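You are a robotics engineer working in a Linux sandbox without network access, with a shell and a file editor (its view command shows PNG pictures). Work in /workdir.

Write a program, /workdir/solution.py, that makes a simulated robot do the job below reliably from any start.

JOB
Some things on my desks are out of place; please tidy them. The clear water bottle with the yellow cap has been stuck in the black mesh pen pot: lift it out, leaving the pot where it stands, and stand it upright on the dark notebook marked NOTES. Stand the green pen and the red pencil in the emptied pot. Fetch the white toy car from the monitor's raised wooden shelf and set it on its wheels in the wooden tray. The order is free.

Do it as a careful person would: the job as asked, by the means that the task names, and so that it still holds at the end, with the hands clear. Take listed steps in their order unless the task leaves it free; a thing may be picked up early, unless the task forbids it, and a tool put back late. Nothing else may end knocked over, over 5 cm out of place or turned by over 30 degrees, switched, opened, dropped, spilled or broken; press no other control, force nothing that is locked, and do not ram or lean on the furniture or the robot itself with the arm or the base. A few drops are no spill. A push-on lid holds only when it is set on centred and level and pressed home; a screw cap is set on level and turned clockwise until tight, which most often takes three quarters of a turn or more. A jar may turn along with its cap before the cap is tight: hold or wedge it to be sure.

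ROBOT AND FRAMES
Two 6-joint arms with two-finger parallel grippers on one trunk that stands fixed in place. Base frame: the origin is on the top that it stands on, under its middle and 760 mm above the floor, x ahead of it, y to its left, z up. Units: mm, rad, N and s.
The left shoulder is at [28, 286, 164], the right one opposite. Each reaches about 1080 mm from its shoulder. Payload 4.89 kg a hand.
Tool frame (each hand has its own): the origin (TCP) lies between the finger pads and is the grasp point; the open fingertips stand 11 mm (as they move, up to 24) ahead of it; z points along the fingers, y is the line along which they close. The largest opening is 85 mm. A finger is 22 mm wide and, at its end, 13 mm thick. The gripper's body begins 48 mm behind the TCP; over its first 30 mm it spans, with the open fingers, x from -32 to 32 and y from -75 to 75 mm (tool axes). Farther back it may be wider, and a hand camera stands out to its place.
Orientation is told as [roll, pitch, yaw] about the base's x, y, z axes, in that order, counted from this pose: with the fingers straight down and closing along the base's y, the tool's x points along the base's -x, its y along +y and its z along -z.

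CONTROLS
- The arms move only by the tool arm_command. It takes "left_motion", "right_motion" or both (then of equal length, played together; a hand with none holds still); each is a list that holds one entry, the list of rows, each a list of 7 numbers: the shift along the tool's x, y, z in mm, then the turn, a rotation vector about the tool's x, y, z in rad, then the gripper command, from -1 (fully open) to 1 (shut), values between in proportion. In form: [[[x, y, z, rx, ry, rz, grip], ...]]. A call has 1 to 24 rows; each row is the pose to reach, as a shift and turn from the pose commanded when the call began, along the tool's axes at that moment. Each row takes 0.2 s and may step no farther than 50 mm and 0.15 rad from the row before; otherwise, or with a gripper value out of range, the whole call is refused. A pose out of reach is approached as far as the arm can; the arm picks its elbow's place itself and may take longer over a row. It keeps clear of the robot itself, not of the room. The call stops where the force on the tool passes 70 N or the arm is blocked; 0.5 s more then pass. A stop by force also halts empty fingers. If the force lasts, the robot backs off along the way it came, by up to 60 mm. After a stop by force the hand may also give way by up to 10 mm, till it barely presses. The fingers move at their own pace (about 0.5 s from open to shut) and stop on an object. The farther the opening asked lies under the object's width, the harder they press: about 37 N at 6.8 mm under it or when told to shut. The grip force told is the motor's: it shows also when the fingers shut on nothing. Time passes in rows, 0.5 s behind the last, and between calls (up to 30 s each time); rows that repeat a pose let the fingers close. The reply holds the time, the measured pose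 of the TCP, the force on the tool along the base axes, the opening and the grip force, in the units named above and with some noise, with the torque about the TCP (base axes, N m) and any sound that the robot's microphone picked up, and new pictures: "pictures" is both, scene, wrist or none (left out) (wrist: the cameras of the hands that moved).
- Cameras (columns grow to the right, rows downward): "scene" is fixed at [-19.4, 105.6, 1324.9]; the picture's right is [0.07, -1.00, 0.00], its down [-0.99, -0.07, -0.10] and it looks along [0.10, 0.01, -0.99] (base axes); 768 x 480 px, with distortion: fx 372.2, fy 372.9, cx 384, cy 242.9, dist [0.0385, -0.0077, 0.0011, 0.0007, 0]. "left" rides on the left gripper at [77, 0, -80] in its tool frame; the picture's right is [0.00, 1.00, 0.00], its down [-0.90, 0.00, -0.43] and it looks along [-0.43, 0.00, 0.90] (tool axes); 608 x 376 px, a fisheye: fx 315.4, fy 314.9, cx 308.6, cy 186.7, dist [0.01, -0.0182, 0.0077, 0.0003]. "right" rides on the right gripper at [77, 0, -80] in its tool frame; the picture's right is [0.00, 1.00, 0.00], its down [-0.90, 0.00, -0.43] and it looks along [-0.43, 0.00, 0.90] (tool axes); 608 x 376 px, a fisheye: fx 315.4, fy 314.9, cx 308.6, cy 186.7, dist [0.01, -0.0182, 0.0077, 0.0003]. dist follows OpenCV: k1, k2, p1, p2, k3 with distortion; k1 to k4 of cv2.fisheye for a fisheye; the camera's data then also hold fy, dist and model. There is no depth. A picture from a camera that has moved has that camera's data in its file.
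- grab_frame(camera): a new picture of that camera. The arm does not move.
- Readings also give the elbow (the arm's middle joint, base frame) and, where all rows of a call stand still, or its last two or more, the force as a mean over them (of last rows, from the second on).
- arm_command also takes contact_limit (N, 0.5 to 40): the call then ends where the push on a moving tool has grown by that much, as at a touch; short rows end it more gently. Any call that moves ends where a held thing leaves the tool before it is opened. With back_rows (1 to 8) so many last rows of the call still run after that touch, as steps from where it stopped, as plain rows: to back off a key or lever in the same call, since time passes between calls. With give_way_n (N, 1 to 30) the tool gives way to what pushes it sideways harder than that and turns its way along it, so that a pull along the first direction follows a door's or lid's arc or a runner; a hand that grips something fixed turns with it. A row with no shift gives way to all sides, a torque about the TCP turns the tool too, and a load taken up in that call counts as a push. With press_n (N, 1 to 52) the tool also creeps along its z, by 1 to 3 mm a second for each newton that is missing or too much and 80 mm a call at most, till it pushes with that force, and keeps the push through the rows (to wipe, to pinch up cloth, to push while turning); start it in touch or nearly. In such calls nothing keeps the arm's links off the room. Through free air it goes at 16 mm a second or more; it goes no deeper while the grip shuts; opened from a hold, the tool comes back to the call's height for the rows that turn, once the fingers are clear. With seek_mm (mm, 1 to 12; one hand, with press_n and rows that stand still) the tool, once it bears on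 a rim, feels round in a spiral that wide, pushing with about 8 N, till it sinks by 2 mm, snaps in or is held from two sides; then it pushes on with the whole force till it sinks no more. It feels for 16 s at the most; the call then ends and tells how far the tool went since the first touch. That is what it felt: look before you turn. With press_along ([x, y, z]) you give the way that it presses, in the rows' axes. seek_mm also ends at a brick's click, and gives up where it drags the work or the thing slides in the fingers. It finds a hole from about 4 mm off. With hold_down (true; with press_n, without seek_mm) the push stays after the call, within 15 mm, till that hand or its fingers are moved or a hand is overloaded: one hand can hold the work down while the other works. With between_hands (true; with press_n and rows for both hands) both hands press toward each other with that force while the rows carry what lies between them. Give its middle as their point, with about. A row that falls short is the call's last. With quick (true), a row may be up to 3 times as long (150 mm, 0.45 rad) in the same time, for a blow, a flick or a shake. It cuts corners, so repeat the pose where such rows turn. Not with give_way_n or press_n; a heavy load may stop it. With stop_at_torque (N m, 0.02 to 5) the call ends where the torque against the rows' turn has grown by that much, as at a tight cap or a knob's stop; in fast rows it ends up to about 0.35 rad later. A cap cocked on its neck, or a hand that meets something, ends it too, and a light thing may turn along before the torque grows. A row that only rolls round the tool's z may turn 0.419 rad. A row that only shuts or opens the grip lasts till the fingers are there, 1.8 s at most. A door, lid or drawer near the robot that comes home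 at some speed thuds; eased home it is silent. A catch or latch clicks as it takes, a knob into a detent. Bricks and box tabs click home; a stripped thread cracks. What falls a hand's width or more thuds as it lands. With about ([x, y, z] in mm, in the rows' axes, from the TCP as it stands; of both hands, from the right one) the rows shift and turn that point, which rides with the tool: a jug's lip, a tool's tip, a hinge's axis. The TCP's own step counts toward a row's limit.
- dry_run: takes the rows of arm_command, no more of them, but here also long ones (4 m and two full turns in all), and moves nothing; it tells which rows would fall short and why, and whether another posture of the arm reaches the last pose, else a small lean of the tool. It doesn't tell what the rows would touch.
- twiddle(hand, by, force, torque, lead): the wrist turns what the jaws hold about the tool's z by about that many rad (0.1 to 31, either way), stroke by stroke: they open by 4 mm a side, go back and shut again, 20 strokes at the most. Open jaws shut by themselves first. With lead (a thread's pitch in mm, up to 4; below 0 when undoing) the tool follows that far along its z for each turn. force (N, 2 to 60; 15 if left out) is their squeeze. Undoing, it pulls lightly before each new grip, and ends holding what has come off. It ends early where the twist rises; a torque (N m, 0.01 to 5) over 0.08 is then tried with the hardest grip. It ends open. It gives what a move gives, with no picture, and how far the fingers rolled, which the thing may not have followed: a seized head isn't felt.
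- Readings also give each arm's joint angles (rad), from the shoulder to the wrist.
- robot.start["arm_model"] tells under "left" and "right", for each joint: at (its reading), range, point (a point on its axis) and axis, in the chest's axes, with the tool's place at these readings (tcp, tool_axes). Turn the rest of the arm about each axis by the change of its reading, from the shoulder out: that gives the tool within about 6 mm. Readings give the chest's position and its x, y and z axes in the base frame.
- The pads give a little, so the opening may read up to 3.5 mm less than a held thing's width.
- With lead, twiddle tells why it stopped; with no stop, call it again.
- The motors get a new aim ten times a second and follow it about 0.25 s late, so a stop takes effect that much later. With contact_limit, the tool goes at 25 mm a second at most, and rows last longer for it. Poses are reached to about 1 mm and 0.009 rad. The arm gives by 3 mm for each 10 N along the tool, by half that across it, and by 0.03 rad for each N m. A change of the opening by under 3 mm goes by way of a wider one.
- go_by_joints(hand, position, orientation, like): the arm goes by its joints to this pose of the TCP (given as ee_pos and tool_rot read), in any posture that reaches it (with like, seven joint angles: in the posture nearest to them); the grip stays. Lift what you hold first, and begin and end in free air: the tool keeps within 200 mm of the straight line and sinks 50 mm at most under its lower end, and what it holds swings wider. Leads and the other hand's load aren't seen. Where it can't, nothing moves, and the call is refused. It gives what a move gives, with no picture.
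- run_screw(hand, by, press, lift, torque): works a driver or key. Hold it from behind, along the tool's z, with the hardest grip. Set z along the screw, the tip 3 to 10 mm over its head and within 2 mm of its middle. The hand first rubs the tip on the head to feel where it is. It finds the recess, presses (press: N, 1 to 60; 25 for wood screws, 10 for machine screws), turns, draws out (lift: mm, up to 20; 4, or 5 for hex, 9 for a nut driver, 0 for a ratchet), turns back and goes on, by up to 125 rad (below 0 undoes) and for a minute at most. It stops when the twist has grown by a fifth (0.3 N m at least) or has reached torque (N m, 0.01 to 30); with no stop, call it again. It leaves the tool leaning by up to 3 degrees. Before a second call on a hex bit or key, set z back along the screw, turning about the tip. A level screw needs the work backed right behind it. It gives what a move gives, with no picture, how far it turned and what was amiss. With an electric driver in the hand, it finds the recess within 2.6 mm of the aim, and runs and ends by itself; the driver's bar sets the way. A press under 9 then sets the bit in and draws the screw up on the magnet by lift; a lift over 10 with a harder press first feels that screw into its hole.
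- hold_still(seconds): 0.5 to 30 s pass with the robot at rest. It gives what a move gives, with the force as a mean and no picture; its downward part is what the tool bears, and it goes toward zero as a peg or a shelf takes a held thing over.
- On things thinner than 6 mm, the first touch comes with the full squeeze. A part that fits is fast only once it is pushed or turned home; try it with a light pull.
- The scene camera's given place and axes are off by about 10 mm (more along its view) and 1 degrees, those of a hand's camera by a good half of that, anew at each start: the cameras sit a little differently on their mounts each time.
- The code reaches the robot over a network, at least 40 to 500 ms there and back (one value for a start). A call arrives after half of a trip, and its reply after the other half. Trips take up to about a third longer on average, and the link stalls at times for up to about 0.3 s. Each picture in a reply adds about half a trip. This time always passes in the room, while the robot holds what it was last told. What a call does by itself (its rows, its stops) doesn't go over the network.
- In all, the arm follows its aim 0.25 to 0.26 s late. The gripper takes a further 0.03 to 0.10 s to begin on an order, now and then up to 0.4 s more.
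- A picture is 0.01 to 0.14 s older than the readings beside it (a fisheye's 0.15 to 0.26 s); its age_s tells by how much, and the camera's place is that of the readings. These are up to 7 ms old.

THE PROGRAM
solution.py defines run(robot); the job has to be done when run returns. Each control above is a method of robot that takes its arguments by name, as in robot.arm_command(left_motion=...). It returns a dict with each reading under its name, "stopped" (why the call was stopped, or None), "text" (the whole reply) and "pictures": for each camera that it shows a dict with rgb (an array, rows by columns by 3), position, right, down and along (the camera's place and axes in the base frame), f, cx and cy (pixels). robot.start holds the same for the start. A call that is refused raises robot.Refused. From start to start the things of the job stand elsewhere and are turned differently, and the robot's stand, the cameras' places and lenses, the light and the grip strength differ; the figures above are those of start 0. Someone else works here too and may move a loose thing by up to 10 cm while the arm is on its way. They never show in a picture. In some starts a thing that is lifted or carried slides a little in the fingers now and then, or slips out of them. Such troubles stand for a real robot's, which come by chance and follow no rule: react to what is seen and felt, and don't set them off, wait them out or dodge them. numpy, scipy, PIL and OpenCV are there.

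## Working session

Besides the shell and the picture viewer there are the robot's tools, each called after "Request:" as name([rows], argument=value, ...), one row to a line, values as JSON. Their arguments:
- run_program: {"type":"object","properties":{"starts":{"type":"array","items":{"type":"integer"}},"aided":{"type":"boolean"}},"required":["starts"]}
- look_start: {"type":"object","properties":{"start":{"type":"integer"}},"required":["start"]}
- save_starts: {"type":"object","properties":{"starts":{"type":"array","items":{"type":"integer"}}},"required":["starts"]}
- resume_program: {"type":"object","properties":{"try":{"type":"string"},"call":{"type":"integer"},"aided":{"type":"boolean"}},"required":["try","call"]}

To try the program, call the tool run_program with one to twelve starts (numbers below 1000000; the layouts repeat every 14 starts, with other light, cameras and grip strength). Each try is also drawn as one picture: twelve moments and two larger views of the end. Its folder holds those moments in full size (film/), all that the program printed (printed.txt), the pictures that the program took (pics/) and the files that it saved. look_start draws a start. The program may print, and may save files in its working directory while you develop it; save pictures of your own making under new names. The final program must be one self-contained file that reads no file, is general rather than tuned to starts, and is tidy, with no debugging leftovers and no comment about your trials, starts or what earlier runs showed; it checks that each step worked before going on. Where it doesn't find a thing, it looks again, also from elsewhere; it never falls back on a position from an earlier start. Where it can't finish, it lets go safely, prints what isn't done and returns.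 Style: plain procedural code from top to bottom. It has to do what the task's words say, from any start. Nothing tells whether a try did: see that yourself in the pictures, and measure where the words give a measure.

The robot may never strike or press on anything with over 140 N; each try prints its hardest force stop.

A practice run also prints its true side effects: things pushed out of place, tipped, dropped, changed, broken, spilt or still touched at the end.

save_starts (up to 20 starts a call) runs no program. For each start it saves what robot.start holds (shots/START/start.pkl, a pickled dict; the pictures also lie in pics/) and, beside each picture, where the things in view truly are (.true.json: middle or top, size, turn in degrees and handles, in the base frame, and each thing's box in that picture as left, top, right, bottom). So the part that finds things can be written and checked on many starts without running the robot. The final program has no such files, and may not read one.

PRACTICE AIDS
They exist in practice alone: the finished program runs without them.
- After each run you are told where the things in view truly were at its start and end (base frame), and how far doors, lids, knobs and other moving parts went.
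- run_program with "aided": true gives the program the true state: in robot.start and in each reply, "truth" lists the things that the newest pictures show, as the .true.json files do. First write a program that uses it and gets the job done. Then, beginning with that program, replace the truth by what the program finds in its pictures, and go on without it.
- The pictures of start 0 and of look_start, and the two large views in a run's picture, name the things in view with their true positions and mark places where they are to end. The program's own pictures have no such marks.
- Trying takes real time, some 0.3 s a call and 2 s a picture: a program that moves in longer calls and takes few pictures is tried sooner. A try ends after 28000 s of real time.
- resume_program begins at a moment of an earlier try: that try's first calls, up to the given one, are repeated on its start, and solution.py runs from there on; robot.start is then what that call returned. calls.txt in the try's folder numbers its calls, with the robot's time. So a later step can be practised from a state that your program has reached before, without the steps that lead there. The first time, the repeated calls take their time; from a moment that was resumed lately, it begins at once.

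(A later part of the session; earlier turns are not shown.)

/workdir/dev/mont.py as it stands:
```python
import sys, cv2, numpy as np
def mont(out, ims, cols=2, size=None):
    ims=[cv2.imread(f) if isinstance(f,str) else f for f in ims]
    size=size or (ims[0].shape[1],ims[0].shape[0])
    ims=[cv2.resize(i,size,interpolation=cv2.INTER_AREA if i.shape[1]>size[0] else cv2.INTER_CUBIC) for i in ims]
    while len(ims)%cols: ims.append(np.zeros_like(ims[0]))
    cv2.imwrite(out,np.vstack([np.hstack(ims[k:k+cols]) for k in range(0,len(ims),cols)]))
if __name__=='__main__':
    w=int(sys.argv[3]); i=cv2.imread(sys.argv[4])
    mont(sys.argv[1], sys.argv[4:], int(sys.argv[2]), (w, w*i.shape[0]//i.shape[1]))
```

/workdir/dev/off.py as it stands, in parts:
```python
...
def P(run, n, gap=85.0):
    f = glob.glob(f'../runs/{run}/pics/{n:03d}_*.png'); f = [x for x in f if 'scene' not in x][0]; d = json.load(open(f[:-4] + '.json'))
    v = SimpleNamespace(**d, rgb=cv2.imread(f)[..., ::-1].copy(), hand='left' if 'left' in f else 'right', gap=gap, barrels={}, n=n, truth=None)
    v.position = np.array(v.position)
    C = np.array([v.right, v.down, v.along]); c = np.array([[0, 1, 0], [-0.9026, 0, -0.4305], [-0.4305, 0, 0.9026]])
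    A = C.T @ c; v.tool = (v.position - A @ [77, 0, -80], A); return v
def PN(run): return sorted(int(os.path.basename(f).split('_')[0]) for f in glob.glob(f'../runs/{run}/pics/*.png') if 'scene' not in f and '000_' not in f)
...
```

Request:
run_program(starts=[242,243,244,245,246,247,248,249,250,251,252,253])

```text
start 242: the program ran to its end; ended at 498 s after 262 calls; force stops 0; side effects: none; picture: runs/046_start242/film.png
truly, at the start (base frame, mm): water bottle middle [350.0, 50.0, 111.0], turned 0.0 degrees; notebook middle [390.0, -110.0, 7.0], turned -88.0 degrees; pen middle [112.0, 219.0, 5.0], turned -50.0 degrees; pen pot top [350.0, 50.0, 4.0], turned 0.0 degrees; pencil middle [120.0, -111.0, 4.0], turned 132.0 degrees; toy coupe middle [-103.0, 997.0, 167.0], turned 4.0 degrees; wooden tray top [480.0, 110.0, 6.0], turned 90.0 degrees; spray bottle trigger middle [513.0, -221.0, 225.0], turned to -0.0 degrees (shut 0.0, open 20.0); spray bottle middle [550.0, -221.0, 135.0], turned -1.0 degrees; power strip switch middle [602.0, 265.0, 40.0], turned to 12.0 degrees (shut -12.0, open 12.0); capo jaw middle [476.0, -260.0, 6.0], turned to -0.0 degrees (shut 0.0, open 25.0); water dish middle [540.0, -350.0, 20.0], turned 0.0 degrees; guitar capo middle [462.0, -262.0, 6.0], turned 100.0 degrees; guitar string box middle [491.0, 468.0, 12.0], turned -81.0 degrees; aa battery middle [451.0, 364.0, 7.0], turned 20.0 degrees; lid middle [350.0, 50.0, 214.0], turned 0.0 degrees
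truly, at the end (base frame, mm): water bottle middle [390.0, -111.0, 120.0], turned 1.0 degrees; notebook middle [390.0, -110.0, 7.0], turned -88.0 degrees; pen middle [354.0, 47.0, 63.0], turned -30.0 degrees; pen pot top [349.0, 50.0, 4.0], turned 0.0 degrees; pencil middle [359.0, 35.0, 76.0], turned 151.0 degrees; toy coupe middle [473.0, 112.0, 18.0], turned 180.0 degrees; wooden tray top [480.0, 110.0, 6.0], turned 90.0 degrees; microphone middle [270.0, 1140.0, 529.0], turned 0.0 degrees
truly, parts that move: spray bottle trigger turns from 0 (shut) to 20 (open) degrees: -0 at the start, -0 to -0 on the way, -0 at the end; power strip switch turns from -12 (shut) to 12 (open) degrees: 12 at the start, 12 to 12 on the way, 12 at the end; capo jaw turns from 0 (shut) to 25 (open) degrees: -0 at the start, -0 to -0 on the way, -0 at the end; tempo dial turns from 0 (shut) to 270 (open) degrees: 67.5 at the start, 67.5 to 67.5 on the way, 67.5 at the end; drive gain knob turns from 0 (shut) to 270 (open) degrees: 135 at the start, 135 to 135 on the way, 135 at the end; drive tone knob turns from 0 (shut) to 270 (open) degrees: 135 at the start, 135 to 135 on the way, 135 at the end; drive pedal footswitch slides from 0 (shut) to 2 (open) mm: -0 at the start, -0 to -0 on the way, -0 at the end; echo time knob turns from 0 (shut) to 270 (open) degrees: 135 at the start, 135 to 135 on the way, 135 at the end

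start 243: the simulator could not run this start; take another

start 244: the program ran to its end; ended at 537 s after 310 calls; force stops 0; side effects: none; picture: runs/046_start244/film.png
truly, at the start (base frame, mm): water bottle middle [400.0, 0.0, 111.0], turned 0.0 degrees; notebook middle [440.0, -160.0, 7.0], turned -88.0 degrees; pen middle [220.0, -5.0, 5.0], turned 171.0 degrees; pen pot top [400.0, 0.0, 4.0], turned 0.0 degrees; pencil middle [78.0, -143.0, 4.0], turned 137.0 degrees; toy coupe middle [-53.0, 947.0, 167.0], turned 4.0 degrees; wooden tray top [530.0, 60.0, 6.0], turned 90.0 degrees; spray bottle trigger middle [563.0, -270.0, 225.0], turned to -0.0 degrees (shut 0.0, open 20.0); lid middle [400.0, 0.0, 214.0], turned 0.0 degrees; spray bottle middle [600.0, -270.0, 135.0], turned 0.0 degrees; power strip switch middle [652.0, 215.0, 40.0], turned to 12.0 degrees (shut -12.0, open 12.0); wooden tray middle [530.0, 60.0, 23.0], turned 90.0 degrees; water dish middle [590.0, -400.0, 20.0], turned 0.0 degrees; harmonica middle [400.0, 200.0, 11.0], turned -105.0 degrees; aa battery middle [501.0, 314.0, 7.0], turned 20.0 degrees; pen pot middle [400.0, 0.0, 49.0], turned 0.0 degrees
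truly, at the end (base frame, mm): water bottle middle [440.0, -161.0, 120.0], turned 0.0 degrees; notebook middle [440.0, -160.0, 7.0], turned -88.0 degrees; pen middle [422.0, -12.0, 73.0], turned 157.0 degrees; pen pot top [400.0, 0.0, 4.0], turned 0.0 degrees; pencil middle [414.0, 8.0, 76.0], turned 32.0 degrees; toy coupe middle [522.0, 56.0, 18.0], turned -134.0 degrees; wooden tray top [530.0, 60.0, 6.0], turned 90.0 degrees; studio speaker middle [97.0, 1036.0, 247.0], turned -17.0 degrees
truly, parts that move: spray bottle trigger turns from 0 (shut) to 20 (open) degrees: -0 at the start, -0 to -0 on the way, -0 at the end; power strip switch turns from -12 (shut) to 12 (open) degrees: 12 at the start, 12 to 12 on the way, 12 at the end; capo jaw turns from 0 (shut) to 25 (open) degrees: -0 at the start, -0 to -0 on the way, -0 at the end; tempo dial turns from 0 (shut) to 270 (open) degrees: 67.5 at the start, 67.5 to 67.5 on the way, 67.5 at the end; metronome switch turns from -12 (shut) to 12 (open) degrees: -12 at the start, -12 to -12 on the way, -12 at the end; drive gain knob turns from 0 (shut) to 270 (open) degrees: 135 at the start, 135 to 135 on the way, 135 at the end; drive pedal footswitch slides from 0 (shut) to 2 (open) mm: -0 at the start, -0 to -0 on the way, -0 at the end; drive tone knob turns from 0 (shut) to 270 (open) degrees: 135 at the start, 135 to 135 on the way, 135 at the end

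start 245: the program ran to its end; ended at 531 s after 311 calls; force stops 0; side effects: none; picture: runs/046_start245/film.png
truly, at the start (base frame, mm): water bottle middle [400.0, 0.0, 111.0], turned 0.0 degrees; notebook middle [440.0, -160.0, 7.0], turned -88.0 degrees; pen middle [101.0, 114.0, 5.0], turned 46.0 degrees; pen pot top [400.0, 0.0, 4.0], turned 0.0 degrees; pencil middle [192.0, -90.0, 4.0], turned -136.0 degrees; toy coupe middle [-53.0, 947.0, 167.0], turned 4.0 degrees; wooden tray top [530.0, 60.0, 6.0], turned 90.0 degrees; spray bottle trigger middle [563.0, -270.0, 225.0], turned to -0.0 degrees (shut 0.0, open 20.0); spray bottle middle [600.0, -270.0, 135.0], turned 0.0 degrees; power strip switch middle [652.0, 215.0, 40.0], turned to 12.0 degrees (shut -12.0, open 12.0); capo jaw middle [526.0, -310.0, 6.0], turned to -0.0 degrees (shut 0.0, open 25.0); guitar capo middle [512.0, -312.0, 6.0], turned 100.0 degrees; water dish middle [590.0, -400.0, 20.0], turned 0.0 degrees; lid middle [400.0, 0.0, 214.0], turned 0.0 degrees; aa battery middle [501.0, 314.0, 7.0], turned 20.0 degrees; harmonica middle [400.0, 200.0, 11.0], turned -105.0 degrees
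truly, at the end (base frame, mm): water bottle middle [441.0, -159.0, 120.0], turned 2.0 degrees; notebook middle [440.0, -160.0, 7.0], turned -88.0 degrees; pen middle [408.0, 0.0, 63.0], turned 33.0 degrees; pen pot top [400.0, 0.0, 4.0], turned 0.0 degrees; pencil middle [405.0, 21.0, 80.0], turned -123.0 degrees; toy coupe middle [527.0, 59.0, 18.0], turned -137.0 degrees; wooden tray top [530.0, 60.0, 6.0], turned 90.0 degrees; studio speaker middle [97.0, 1036.0, 247.0], turned -17.0 degrees
truly, parts that move: spray bottle trigger turns from 0 (shut) to 20 (open) degrees: -0 at the start, -0 to -0 on the way, -0 at the end; power strip switch turns from -12 (shut) to 12 (open) degrees: 12 at the start, 12 to 12 on the way, 12 at the end; capo jaw turns from 0 (shut) to 25 (open) degrees: -0 at the start, -0 to -0 on the way, -0 at the end; tempo dial turns from 0 (shut) to 270 (open) degrees: 67.5 at the start, 67.5 to 67.5 on the way, 67.5 at the end; metronome switch turns from -12 (shut) to 12 (open) degrees: -12 at the start, -12 to -12 on the way, -12 at the end; drive gain knob turns from 0 (shut) to 270 (open) degrees: 135 at the start, 135 to 135 on the way, 135 at the end; drive tone knob turns from 0 (shut) to 270 (open) degrees: 135 at the start, 135 to 135 on the way, 135 at the end; monitor screen turns from 0 (shut) to 15 (open) degrees: -0 at the start, -0 to -0 on the way, -0 at the end

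start 246: the program ran to its end; ended at 508 s after 263 calls; force stops 0; side effects: none; picture: runs/046_start246/film.png
truly, at the start (base frame, mm): water bottle middle [350.0, 0.0, 111.0], turned 0.0 degrees; notebook middle [390.0, -160.0, 7.0], turned -88.0 degrees; pen middle [61.0, 133.0, 5.0], turned 17.0 degrees; pen pot top [350.0, 0.0, 4.0], turned 0.0 degrees; pencil middle [219.0, -89.0, 4.0], turned 91.0 degrees; toy coupe middle [-103.0, 947.0, 167.0], turned 4.0 degrees; wooden tray top [480.0, 60.0, 6.0], turned 90.0 degrees; spray bottle trigger middle [513.0, -270.0, 225.0], turned to -0.0 degrees (shut 0.0, open 20.0); spray bottle middle [550.0, -270.0, 135.0], turned 0.0 degrees; lid middle [350.0, 0.0, 214.0], turned 0.0 degrees; water dish middle [540.0, -400.0, 20.0], turned 0.0 degrees; power strip switch middle [602.0, 215.0, 40.0], turned to 12.0 degrees (shut -12.0, open 12.0); capo jaw middle [476.0, -310.0, 6.0], turned to -0.0 degrees (shut 0.0, open 25.0); guitar capo middle [462.0, -312.0, 6.0], turned 100.0 degrees; wooden tray middle [480.0, 60.0, 23.0], turned 90.0 degrees; crumpled paper ball middle [499.0, -520.0, 16.0]
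truly, at the end (base frame, mm): water bottle middle [390.0, -164.0, 120.0], turned 1.0 degrees; notebook middle [390.0, -160.0, 7.0], turned -88.0 degrees; pen middle [355.0, -3.0, 63.0], turned -30.0 degrees; pen pot top [350.0, 0.0, 4.0], turned 0.0 degrees; pencil middle [359.0, -15.0, 76.0], turned 153.0 degrees; toy coupe middle [475.0, 62.0, 18.0], turned 177.0 degrees; wooden tray top [480.0, 60.0, 6.0], turned 90.0 degrees; studio speaker middle [47.0, 1036.0, 247.0], turned -17.0 degrees
truly, parts that move: spray bottle trigger turns from 0 (shut) to 20 (open) degrees: -0 at the start, -0 to -0 on the way, -0 at the end; power strip switch turns from -12 (shut) to 12 (open) degrees: 12 at the start, 12 to 12 on the way, 12 at the end; capo jaw turns from 0 (shut) to 25 (open) degrees: -0 at the start, -0 to -0 on the way, -0 at the end; drive gain knob turns from 0 (shut) to 270 (open) degrees: 135 at the start, 135 to 135 on the way, 135 at the end; drive pedal footswitch slides from 0 (shut) to 2 (open) mm: -0 at the start, -0 to -0 on the way, -0 at the end; drive tone knob turns from 0 (shut) to 270 (open) degrees: 135 at the start, 135 to 135 on the way, 135 at the end; tempo dial turns from 0 (shut) to 270 (open) degrees: 67.5 at the start, 67.5 to 67.5 on the way, 67.5 at the end; metronome switch turns from -12 (shut) to 12 (open) degrees: -12 at the start, -12 to -12 on the way, -12 at the end

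start 247: the program ran to its end; ended at 530 s after 264 calls; force stops 0; side effects: none; picture: runs/046_start247/film.png
truly, at the start (base frame, mm): water bottle middle [400.0, 0.0, 111.0], turned 0.0 degrees; notebook middle [440.0, -160.0, 7.0], turned -88.0 degrees; pen middle [98.0, 39.0, 5.0], turned 92.0 degrees; pen pot top [400.0, 0.0, 4.0], turned 0.0 degrees; pencil middle [292.0, -161.0, 4.0], turned 105.0 degrees; toy coupe middle [-53.0, 947.0, 167.0], turned 4.0 degrees; wooden tray top [530.0, 60.0, 6.0], turned 90.0 degrees; spray bottle trigger middle [563.0, -270.0, 225.0], turned to -0.0 degrees (shut 0.0, open 20.0); spray bottle middle [600.0, -270.0, 135.0], turned 0.0 degrees; lid middle [400.0, 0.0, 214.0], turned 0.0 degrees; power strip switch middle [652.0, 215.0, 40.0], turned to 12.0 degrees (shut -12.0, open 12.0); capo jaw middle [526.0, -310.0, 6.0], turned to -0.0 degrees (shut 0.0, open 25.0); guitar capo middle [512.0, -312.0, 6.0], turned 100.0 degrees; water dish middle [590.0, -400.0, 20.0], turned 0.0 degrees; patch lead middle [408.0, -375.0, 11.0]; drive tone knob middle [316.0, -332.0, 43.0], turned to 135.0 degrees (shut 0.0, open 270.0)
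truly, at the end (base frame, mm): water bottle middle [438.0, -161.0, 120.0], turned 0.0 degrees; notebook middle [440.0, -160.0, 7.0], turned -88.0 degrees; pen middle [404.0, -6.0, 63.0], turned -28.0 degrees; pen pot top [400.0, 0.0, 4.0], turned 0.0 degrees; pencil middle [417.0, -1.0, 77.0], turned -28.0 degrees; toy coupe middle [528.0, 60.0, 18.0], turned 180.0 degrees; wooden tray top [530.0, 60.0, 6.0], turned 90.0 degrees; brightness button middle [78.0, 905.0, 356.0], slid to -0.0 (shut 0.0, open 1.0); studio speaker middle [97.0, 1036.0, 247.0], turned -17.0 degrees
truly, parts that move: spray bottle trigger turns from 0 (shut) to 20 (open) degrees: -0 at the start, -0 to -0 on the way, -0 at the end; power strip switch turns from -12 (shut) to 12 (open) degrees: 12 at the start, 12 to 12 on the way, 12 at the end; capo jaw turns from 0 (shut) to 25 (open) degrees: -0 at the start, -0 to -0 on the way, -0 at the end; drive tone knob turns from 0 (shut) to 270 (open) degrees: 135 at the start, 135 to 135 on the way, 135 at the end; drive gain knob turns from 0 (shut) to 270 (open) degrees: 135 at the start, 135 to 135 on the way, 135 at the end; tempo dial turns from 0 (shut) to 270 (open) degrees: 67.5 at the start, 67.5 to 67.5 on the way, 67.5 at the end; metronome switch turns from -12 (shut) to 12 (open) degrees: -12 at the start, -12 to -12 on the way, -12 at the end; drive pedal footswitch slides from 0 (shut) to 2 (open) mm: -0 at the start, -0 to -0 on the way, -0 at the end

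start 248: the program ran to its end; ended at 551 s after 323 calls; force stops 0; side effects: none; picture: runs/046_start248/film.png
truly, at the start (base frame, mm): water bottle middle [400.0, 0.0, 111.0], turned 0.0 degrees; notebook middle [440.0, -160.0, 7.0], turned -88.0 degrees; pen middle [109.0, -22.0, 5.0], turned 115.0 degrees; pen pot top [400.0, 0.0, 4.0], turned 0.0 degrees; pencil middle [249.0, -132.0, 4.0], turned 94.0 degrees; toy coupe middle [-53.0, 947.0, 167.0], turned 4.0 degrees; wooden tray top [530.0, 60.0, 6.0], turned 90.0 degrees; spray bottle trigger middle [563.0, -270.0, 225.0], turned to -0.0 degrees (shut 0.0, open 20.0); spray bottle middle [600.0, -270.0, 135.0], turned 0.0 degrees; lid middle [400.0, 0.0, 214.0], turned 0.0 degrees; water dish middle [590.0, -400.0, 20.0], turned 0.0 degrees; capo jaw middle [526.0, -310.0, 6.0], turned to -0.0 degrees (shut 0.0, open 25.0); wooden tray middle [530.0, 60.0, 23.0], turned 90.0 degrees; guitar capo middle [512.0, -312.0, 6.0], turned 100.0 degrees; power strip switch middle [652.0, 215.0, 40.0], turned to 12.0 degrees (shut -12.0, open 12.0); pen pot middle [400.0, 0.0, 49.0], turned 0.0 degrees
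truly, at the end (base frame, mm): water bottle middle [441.0, -159.0, 120.0], turned 1.0 degrees; notebook middle [440.0, -160.0, 7.0], turned -88.0 degrees; pen middle [395.0, 2.0, 63.0], turned -55.0 degrees; pencil middle [415.0, -5.0, 75.0], turned 145.0 degrees; toy coupe middle [524.0, 59.0, 18.0], turned 177.0 degrees; wooden tray top [530.0, 60.0, 6.0], turned 90.0 degrees; monitor power button middle [117.0, 897.0, 356.0], slid to -0.0 (shut 0.0, open 1.0); brightness button middle [78.0, 905.0, 356.0], slid to -0.0 (shut 0.0, open 1.0); studio speaker middle [97.0, 1036.0, 247.0], turned -17.0 degrees
truly, parts that move: spray bottle trigger turns from 0 (shut) to 20 (open) degrees: -0 at the start, -0 to -0 on the way, -0 at the end; capo jaw turns from 0 (shut) to 25 (open) degrees: -0 at the start, -0 to -0 on the way, -0 at the end; power strip switch turns from -12 (shut) to 12 (open) degrees: 12 at the start, 12 to 12 on the way, 12 at the end; tempo dial turns from 0 (shut) to 270 (open) degrees: 67.5 at the start, 67.5 to 67.5 on the way, 67.5 at the end; metronome switch turns from -12 (shut) to 12 (open) degrees: -12 at the start, -12 to -12 on the way, -12 at the end; drive gain knob turns from 0 (shut) to 270 (open) degrees: 135 at the start, 135 to 135 on the way, 135 at the end; drive tone knob turns from 0 (shut) to 270 (open) degrees: 135 at the start, 135 to 135 on the way, 135 at the end; monitor power button slides from 0 (shut) to 1 (open) mm: -0 at the start, -0 to -0 on the way, -0 at the end
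pen into the pot: the left arm did not get where it should (stopped in row 2 (left hand): the held thing left the tool; the commanded pose is now the measured one)
pencil into the pot: the pencil is not where it should be

start 249: the program ran to its end; ended at 750 s after 417 calls; force stops 0; side effects: none; picture: runs/046_start249/film.png
truly, at the start (base frame, mm): water bottle middle [400.0, 0.0, 111.0], turned 0.0 degrees; notebook middle [440.0, -160.0, 7.0], turned -88.0 degrees; pen middle [260.0, -50.0, 5.0], turned 96.0 degrees; pen pot top [400.0, 0.0, 4.0], turned 0.0 degrees; pencil middle [152.0, -84.0, 4.0], turned 145.0 degrees; toy coupe middle [-53.0, 947.0, 167.0], turned 4.0 degrees; wooden tray top [530.0, 60.0, 6.0], turned 90.0 degrees; spray bottle trigger middle [563.0, -270.0, 225.0], turned to -0.0 degrees (shut 0.0, open 20.0); spray bottle middle [600.0, -270.0, 135.0], turned 0.0 degrees; lid middle [400.0, 0.0, 214.0], turned 0.0 degrees; water dish middle [590.0, -400.0, 20.0], turned 0.0 degrees; capo jaw middle [526.0, -310.0, 6.0], turned to -0.0 degrees (shut 0.0, open 25.0); crumpled paper ball middle [549.0, -520.0, 16.0]; guitar capo middle [512.0, -312.0, 6.0], turned 100.0 degrees; power strip switch middle [652.0, 215.0, 40.0], turned to 12.0 degrees (shut -12.0, open 12.0); patch lead middle [408.0, -375.0, 11.0]
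truly, at the end (base frame, mm): water bottle middle [436.0, -159.0, 120.0], turned 1.0 degrees; notebook middle [440.0, -160.0, 7.0], turned -88.0 degrees; pen middle [402.0, -4.0, 62.0], turned 123.0 degrees; pencil middle [415.0, -8.0, 76.0], turned 125.0 degrees; toy coupe middle [529.0, 61.0, 18.0], turned -179.0 degrees; wooden tray top [530.0, 60.0, 6.0], turned 90.0 degrees; microphone middle [320.0, 1090.0, 529.0], turned 0.0 degrees; microphone boom middle [672.0, 1027.0, 504.0], turned to -0.1 degrees (shut 0.0, open 40.0); studio speaker middle [97.0, 1036.0, 247.0], turned -17.0 degrees
truly, parts that move: spray bottle trigger turns from 0 (shut) to 20 (open) degrees: -0 at the start, -0 to -0 on the way, -0 at the end; capo jaw turns from 0 (shut) to 25 (open) degrees: -0 at the start, -0 to -0 on the way, -0 at the end; power strip switch turns from -12 (shut) to 12 (open) degrees: 12 at the start, 12 to 12 on the way, 12 at the end; tempo dial turns from 0 (shut) to 270 (open) degrees: 67.5 at the start, 67.5 to 67.5 on the way, 67.5 at the end; metronome switch turns from -12 (shut) to 12 (open) degrees: -12 at the start, -12 to -12 on the way, -12 at the end; drive gain knob turns from 0 (shut) to 270 (open) degrees: 135 at the start, 135 to 135 on the way, 135 at the end; drive pedal footswitch slides from 0 (shut) to 2 (open) mm: -0 at the start, -0 to -0 on the way, -0 at the end; drive tone knob turns from 0 (shut) to 270 (open) degrees: 135 at the start, 135 to 135 on the way, 135 at the end
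pencil into the pot: the fingers are 0 mm apart and do not hold it as they should

start 250: the program ran to its end; ended at 472 s after 265 calls; force stops 0; side effects: none; picture: runs/046_start250/film.png
truly, at the start (base frame, mm): water bottle middle [350.0, 50.0, 111.0], turned 0.0 degrees; notebook middle [390.0, -110.0, 7.0], turned -88.0 degrees; pen middle [245.0, -20.0, 5.0], turned 98.0 degrees; pen pot top [350.0, 50.0, 4.0], turned 0.0 degrees; pencil middle [125.0, -9.0, 4.0], turned 111.0 degrees; toy coupe middle [-103.0, 997.0, 167.0], turned 4.0 degrees; wooden tray top [480.0, 110.0, 6.0], turned 90.0 degrees; spray bottle trigger middle [513.0, -220.0, 225.0], turned to -0.0 degrees (shut 0.0, open 20.0); spray bottle middle [550.0, -220.0, 135.0], turned 0.0 degrees; lid middle [350.0, 50.0, 214.0], turned 0.0 degrees; capo jaw middle [476.0, -260.0, 6.0], turned to -0.0 degrees (shut 0.0, open 25.0); guitar capo middle [462.0, -262.0, 6.0], turned 100.0 degrees; power strip switch middle [602.0, 265.0, 40.0], turned to 12.0 degrees (shut -12.0, open 12.0); water dish middle [540.0, -350.0, 20.0], turned 0.0 degrees; wooden tray middle [480.0, 110.0, 23.0], turned 90.0 degrees; patch lead middle [358.0, -325.0, 11.0]
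truly, at the end (base frame, mm): water bottle middle [385.0, -109.0, 120.0], turned 1.0 degrees; notebook middle [390.0, -110.0, 7.0], turned -88.0 degrees; pen middle [353.0, 45.0, 62.0], turned 158.0 degrees; pen pot top [349.0, 50.0, 4.0], turned 0.0 degrees; pencil middle [367.0, 51.0, 76.0], turned 153.0 degrees; toy coupe middle [471.0, 109.0, 18.0], turned 179.0 degrees; wooden tray top [480.0, 110.0, 6.0], turned 90.0 degrees
truly, parts that move: spray bottle trigger turns from 0 (shut) to 20 (open) degrees: -0 at the start, -0 to -0 on the way, -0 at the end; capo jaw turns from 0 (shut) to 25 (open) degrees: -0 at the start, -0 to -0 on the way, -0 at the end; power strip switch turns from -12 (shut) to 12 (open) degrees: 12 at the start, 12 to 12 on the way, 12 at the end; drive gain knob turns from 0 (shut) to 270 (open) degrees: 135 at the start, 135 to 135 on the way, 135 at the end; tempo dial turns from 0 (shut) to 270 (open) degrees: 67.5 at the start, 67.5 to 67.5 on the way, 67.5 at the end; drive tone knob turns from 0 (shut) to 270 (open) degrees: 135 at the start, 135 to 135 on the way, 135 at the end; drive pedal footswitch slides from 0 (shut) to 2 (open) mm: -0 at the start, -0 to -0 on the way, -0 at the end; echo time knob turns from 0 (shut) to 270 (open) degrees: 135 at the start, 135 to 135 on the way, 135 at the end

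start 251: the program ran to its end; ended at 469 s after 265 calls; force stops 0; side effects: none; picture: runs/046_start251/film.png
truly, at the start (base frame, mm): water bottle middle [400.0, 0.0, 111.0], turned 0.0 degrees; notebook middle [416.0, -140.0, 7.0], turned -87.0 degrees; pen middle [79.0, -139.0, 5.0], turned 87.0 degrees; pen pot top [400.0, 0.0, 4.0], turned 0.0 degrees; pencil middle [165.0, 97.0, 4.0], turned -98.0 degrees; toy coupe middle [-53.0, 947.0, 167.0], turned 4.0 degrees; wooden tray top [530.0, 60.0, 6.0], turned 90.0 degrees; spray bottle trigger middle [563.0, -270.0, 225.0], turned to -0.0 degrees (shut 0.0, open 20.0); lid middle [400.0, 0.0, 214.0], turned 0.0 degrees; spray bottle middle [600.0, -270.0, 135.0], turned 0.0 degrees; wooden tray middle [530.0, 60.0, 23.0], turned 90.0 degrees; power strip switch middle [652.0, 215.0, 40.0], turned to 12.0 degrees (shut -12.0, open 12.0); pen pot middle [400.0, 0.0, 49.0], turned 0.0 degrees; water dish middle [590.0, -400.0, 20.0], turned 0.0 degrees; harmonica middle [400.0, 200.0, 11.0], turned -105.0 degrees; capo jaw middle [526.0, -310.0, 6.0], turned to -0.0 degrees (shut 0.0, open 25.0)
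truly, at the end (base frame, mm): water bottle middle [414.0, -142.0, 120.0], turned 0.0 degrees; notebook middle [416.0, -140.0, 7.0], turned -87.0 degrees; pen middle [403.0, -3.0, 62.0], turned 120.0 degrees; pen pot top [400.0, 0.0, 4.0], turned 0.0 degrees; pencil middle [416.0, -9.0, 77.0], turned -58.0 degrees; toy coupe middle [528.0, 62.0, 18.0], turned 180.0 degrees; wooden tray top [530.0, 60.0, 6.0], turned 90.0 degrees; microphone middle [320.0, 1090.0, 529.0], turned 0.0 degrees; microphone boom middle [672.0, 1027.0, 504.0], turned to -0.1 degrees (shut 0.0, open 40.0)
truly, parts that move: spray bottle trigger turns from 0 (shut) to 20 (open) degrees: -0 at the start, -0 to -0 on the way, -0 at the end; power strip switch turns from -12 (shut) to 12 (open) degrees: 12 at the start, 12 to 12 on the way, 12 at the end; capo jaw turns from 0 (shut) to 25 (open) degrees: -0 at the start, -0 to -0 on the way, -0 at the end; tempo dial turns from 0 (shut) to 270 (open) degrees: 67.5 at the start, 67.5 to 67.5 on the way, 67.5 at the end; metronome switch turns from -12 (shut) to 12 (open) degrees: -12 at the start, -12 to -12 on the way, -12 at the end; drive gain knob turns from 0 (shut) to 270 (open) degrees: 135 at the start, 135 to 135 on the way, 135 at the end; drive pedal footswitch slides from 0 (shut) to 2 (open) mm: -0 at the start, -0 to -0 on the way, -0 at the end; drive tone knob turns from 0 (shut) to 270 (open) degrees: 135 at the start, 135 to 135 on the way, 135 at the end

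start 252: the program ran to its end; ended at 679 s after 386 calls; force stops 0; side effects: none; picture: runs/046_start252/film.png
truly, at the start (base frame, mm): water bottle middle [400.0, 0.0, 111.0], turned 0.0 degrees; notebook middle [440.0, -160.0, 7.0], turned -88.0 degrees; pen middle [108.0, 7.0, 5.0], turned -103.0 degrees; pen pot top [400.0, 0.0, 4.0], turned 0.0 degrees; pencil middle [122.0, -89.0, 4.0], turned 1.0 degrees; toy coupe middle [-53.0, 947.0, 167.0], turned 4.0 degrees; wooden tray top [530.0, 60.0, 6.0], turned 90.0 degrees; spray bottle trigger middle [563.0, -270.0, 225.0], turned to -0.0 degrees (shut 0.0, open 20.0); lid middle [400.0, 0.0, 214.0], turned 0.0 degrees; spray bottle middle [600.0, -270.0, 135.0], turned 0.0 degrees; power strip switch middle [652.0, 215.0, 40.0], turned to 12.0 degrees (shut -12.0, open 12.0); wooden tray middle [530.0, 60.0, 23.0], turned 90.0 degrees; pen pot middle [400.0, 0.0, 49.0], turned 0.0 degrees; harmonica middle [400.0, 200.0, 11.0], turned -105.0 degrees; capo jaw middle [526.0, -310.0, 6.0], turned to -0.0 degrees (shut 0.0, open 25.0); water dish middle [590.0, -400.0, 20.0], turned 0.0 degrees
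truly, at the end (base frame, mm): water bottle middle [442.0, -161.0, 120.0], turned 1.0 degrees; notebook middle [440.0, -160.0, 7.0], turned -88.0 degrees; pen middle [405.0, -3.0, 62.0], turned 170.0 degrees; pen pot top [400.0, 0.0, 4.0], turned 0.0 degrees; pencil middle [417.0, 5.0, 76.0], turned -7.0 degrees; toy coupe middle [525.0, 57.0, 18.0], turned -134.0 degrees; wooden tray top [530.0, 60.0, 6.0], turned 90.0 degrees; studio speaker middle [97.0, 1036.0, 247.0], turned -17.0 degrees
truly, parts that move: spray bottle trigger turns from 0 (shut) to 20 (open) degrees: -0 at the start, -0 to -0 on the way, -0 at the end; power strip switch turns from -12 (shut) to 12 (open) degrees: 12 at the start, 12 to 12 on the way, 12 at the end; capo jaw turns from 0 (shut) to 25 (open) degrees: -0 at the start, -0 to -0 on the way, -0 at the end; tempo dial turns from 0 (shut) to 270 (open) degrees: 67.5 at the start, 67.5 to 67.5 on the way, 67.5 at the end; metronome switch turns from -12 (shut) to 12 (open) degrees: -12 at the start, -12 to -12 on the way, -12 at the end; drive gain knob turns from 0 (shut) to 270 (open) degrees: 135 at the start, 135 to 135 on the way, 135 at the end; drive pedal footswitch slides from 0 (shut) to 2 (open) mm: -0 at the start, -0 to -0 on the way, -0 at the end; drive tone knob turns from 0 (shut) to 270 (open) degrees: 135 at the start, 135 to 135 on the way, 135 at the end
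car into the tray: the left arm did not get where it should (stopped in row 22 (left hand): the held thing left the tool; the commanded pose is now the measured one)
car into the tray: the fingers are 0 mm apart and do not hold it as they should
car into the tray: the fingers are 59 mm apart and do not hold it as they should
while backing off: the left arm did not get where it should (stopped in row 2 (left hand): the held thing left the tool; the commanded pose is now the measured one)
pen into the pot: stopped in row 22 (left hand): the held thing left the tool; the commanded pose is now the measured one

start 253: the program ran to its end; ended at 508 s after 260 calls; force stops 0; side effects: none; picture: runs/046_start253/film.png
truly, at the start (base frame, mm): water bottle middle [400.0, 0.0, 111.0], turned 0.0 degrees; notebook middle [440.0, -160.0, 7.0], turned -88.0 degrees; pen middle [115.0, 47.0, 5.0], turned 63.0 degrees; pen pot top [400.0, 0.0, 4.0], turned 0.0 degrees; pencil middle [132.0, -109.0, 4.0], turned 16.0 degrees; toy coupe middle [-53.0, 947.0, 167.0], turned 4.0 degrees; wooden tray top [530.0, 60.0, 6.0], turned 90.0 degrees; spray bottle trigger middle [563.0, -270.0, 225.0], turned to -0.0 degrees (shut 0.0, open 20.0); lid middle [400.0, 0.0, 214.0], turned 0.0 degrees; spray bottle middle [600.0, -270.0, 135.0], turned 0.0 degrees; wooden tray middle [530.0, 60.0, 23.0], turned 90.0 degrees; power strip switch middle [652.0, 215.0, 40.0], turned to 12.0 degrees (shut -12.0, open 12.0); guitar capo middle [512.0, -312.0, 6.0], turned 100.0 degrees; capo jaw middle [526.0, -310.0, 6.0], turned to -0.0 degrees (shut 0.0, open 25.0); pen pot middle [400.0, 0.0, 49.0], turned 0.0 degrees; drive gain knob middle [316.0, -298.0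, 43.0], turned to 135.0 degrees (shut 0.0, open 270.0)
truly, at the end (base frame, mm): water bottle middle [438.0, -159.0, 120.0], turned 1.0 degrees; notebook middle [440.0, -160.0, 7.0], turned -88.0 degrees; pen middle [404.0, -3.0, 63.0], turned -30.0 degrees; pen pot top [400.0, 0.0, 4.0], turned 0.0 degrees; pencil middle [410.0, -16.0, 77.0], turned -24.0 degrees; toy coupe middle [539.0, 58.0, 18.0], turned 180.0 degrees; wooden tray top [530.0, 60.0, 6.0], turned 90.0 degrees; monitor power button middle [117.0, 897.0, 356.0], slid to -0.0 (shut 0.0, open 1.0); brightness button middle [78.0, 905.0, 356.0], slid to -0.0 (shut 0.0, open 1.0); studio speaker middle [97.0, 1036.0, 247.0], turned -17.0 degrees
truly, parts that move: spray bottle trigger turns from 0 (shut) to 20 (open) degrees: -0 at the start, -0 to -0 on the way, -0 at the end; power strip switch turns from -12 (shut) to 12 (open) degrees: 12 at the start, 12 to 12 on the way, 12 at the end; capo jaw turns from 0 (shut) to 25 (open) degrees: -0 at the start, -0 to -0 on the way, -0 at the end; drive gain knob turns from 0 (shut) to 270 (open) degrees: 135 at the start, 135 to 135 on the way, 135 at the end; drive tone knob turns from 0 (shut) to 270 (open) degrees: 135 at the start, 135 to 135 on the way, 135 at the end; tempo dial turns from 0 (shut) to 270 (open) degrees: 67.5 at the start, 67.5 to 67.5 on the way, 67.5 at the end; metronome switch turns from -12 (shut) to 12 (open) degrees: -12 at the start, -12 to -12 on the way, -12 at the end; drive pedal footswitch slides from 0 (shut) to 2 (open) mm: -0 at the start, -0 to -0 on the way, -0 at the end
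```

```bash
cd /workdir/dev; cat > endpics.py <<'EOF'
from off import *
ims=[]
for run in sys.argv[1:]:
    ns=PN(run)[-3:]
    # the last looks are at the pot
    v=P(run,ns[-1]); im=v.rgb[...,::-1].copy(); cv2.putText(im,run[4:],(5,20),0,0.7,(0,255,255),2); ims.append(im)
mont('v.png',ims,3,(608,376))
EOF
python3 endpics.py 046_start244 046_start245 046_start248 046_start249 046_start252 046_start253
```

```text
(no output)
```

View /workdir/dev/v.png

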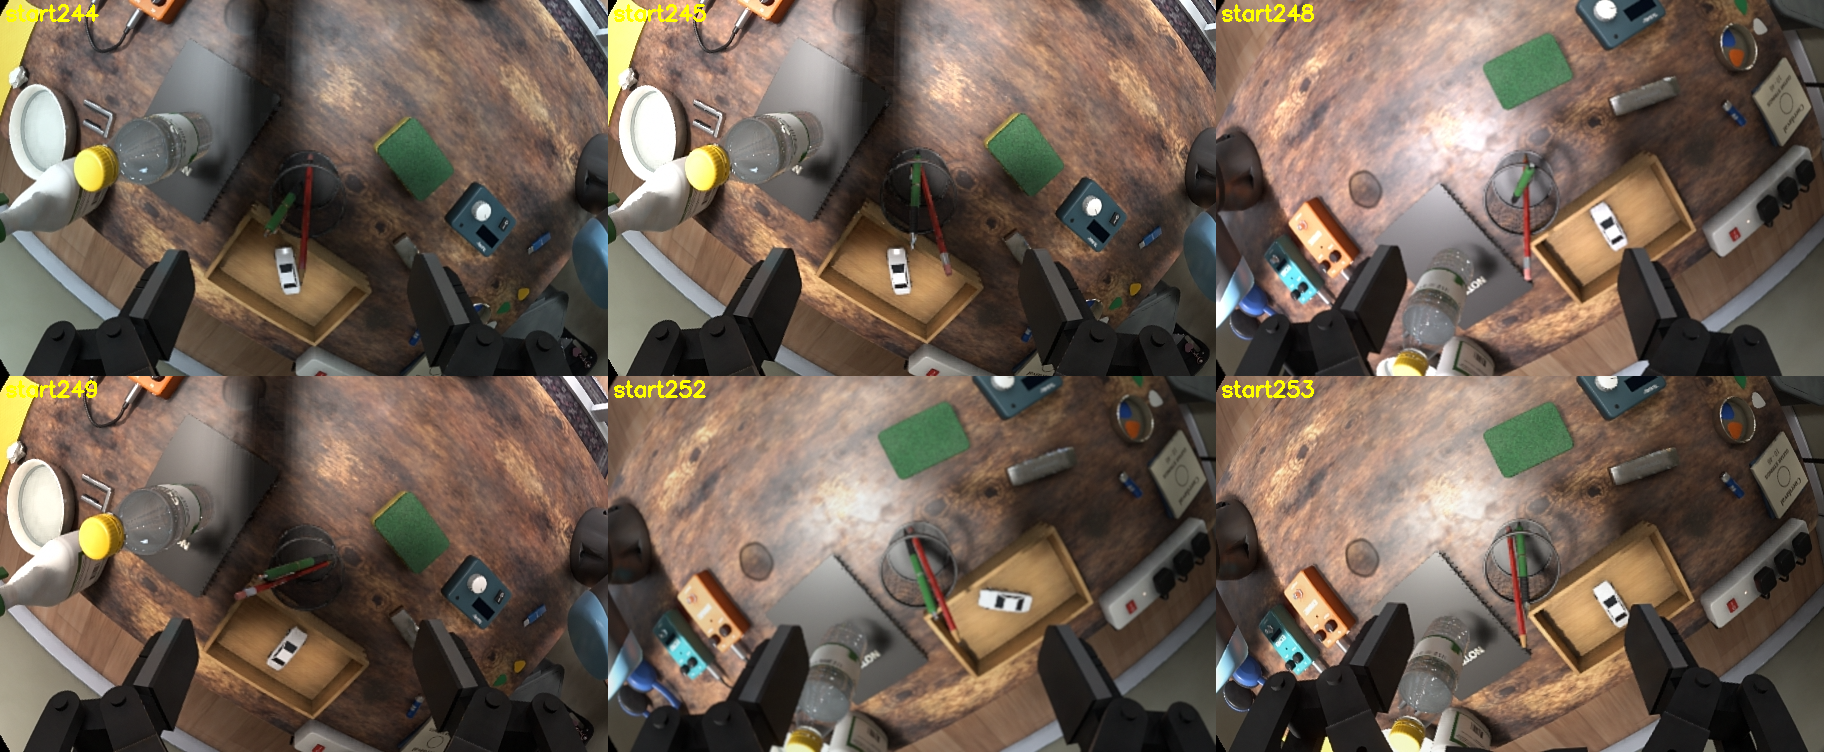

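```bash
cd /workdir; ls -la solution.py; wc -l solution.py; python3 dev/lint.py; python3 -m py_compile solution.py && echo compiled; ls -dt /workdir/*/ | head; grep -n -i -E "open\(|truth|pickle|imwrite|\.save\(" solution.py | head
```

```text
-rw-r--r-- 1 agent agent 70032 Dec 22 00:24 solution.py
1402 solution.py
unused top: {'run'}
1402 lines 70032 bytes; max len 120
['__dict__', 'attempts_left', 'blocked', 'hand', 'leaning', 'missed_cap', 'mount', 'opening', 'places', 'posts', 'reading', 'robot', 'way_in']
compiled
/workdir/__pycache__/
/workdir/dev/
/workdir/runs/
/workdir/shots/
/workdir/pics/
/workdir/start0/
1086:def plan_into_open(hand, name, stick):
1169:def stick_into_open(hand, name, plan, pull):
1202:        plan = plan_into_open(hand, name, seen[hand])
1204:            return stick_into_open(hand, name, plan, seen[hand].pull)
```

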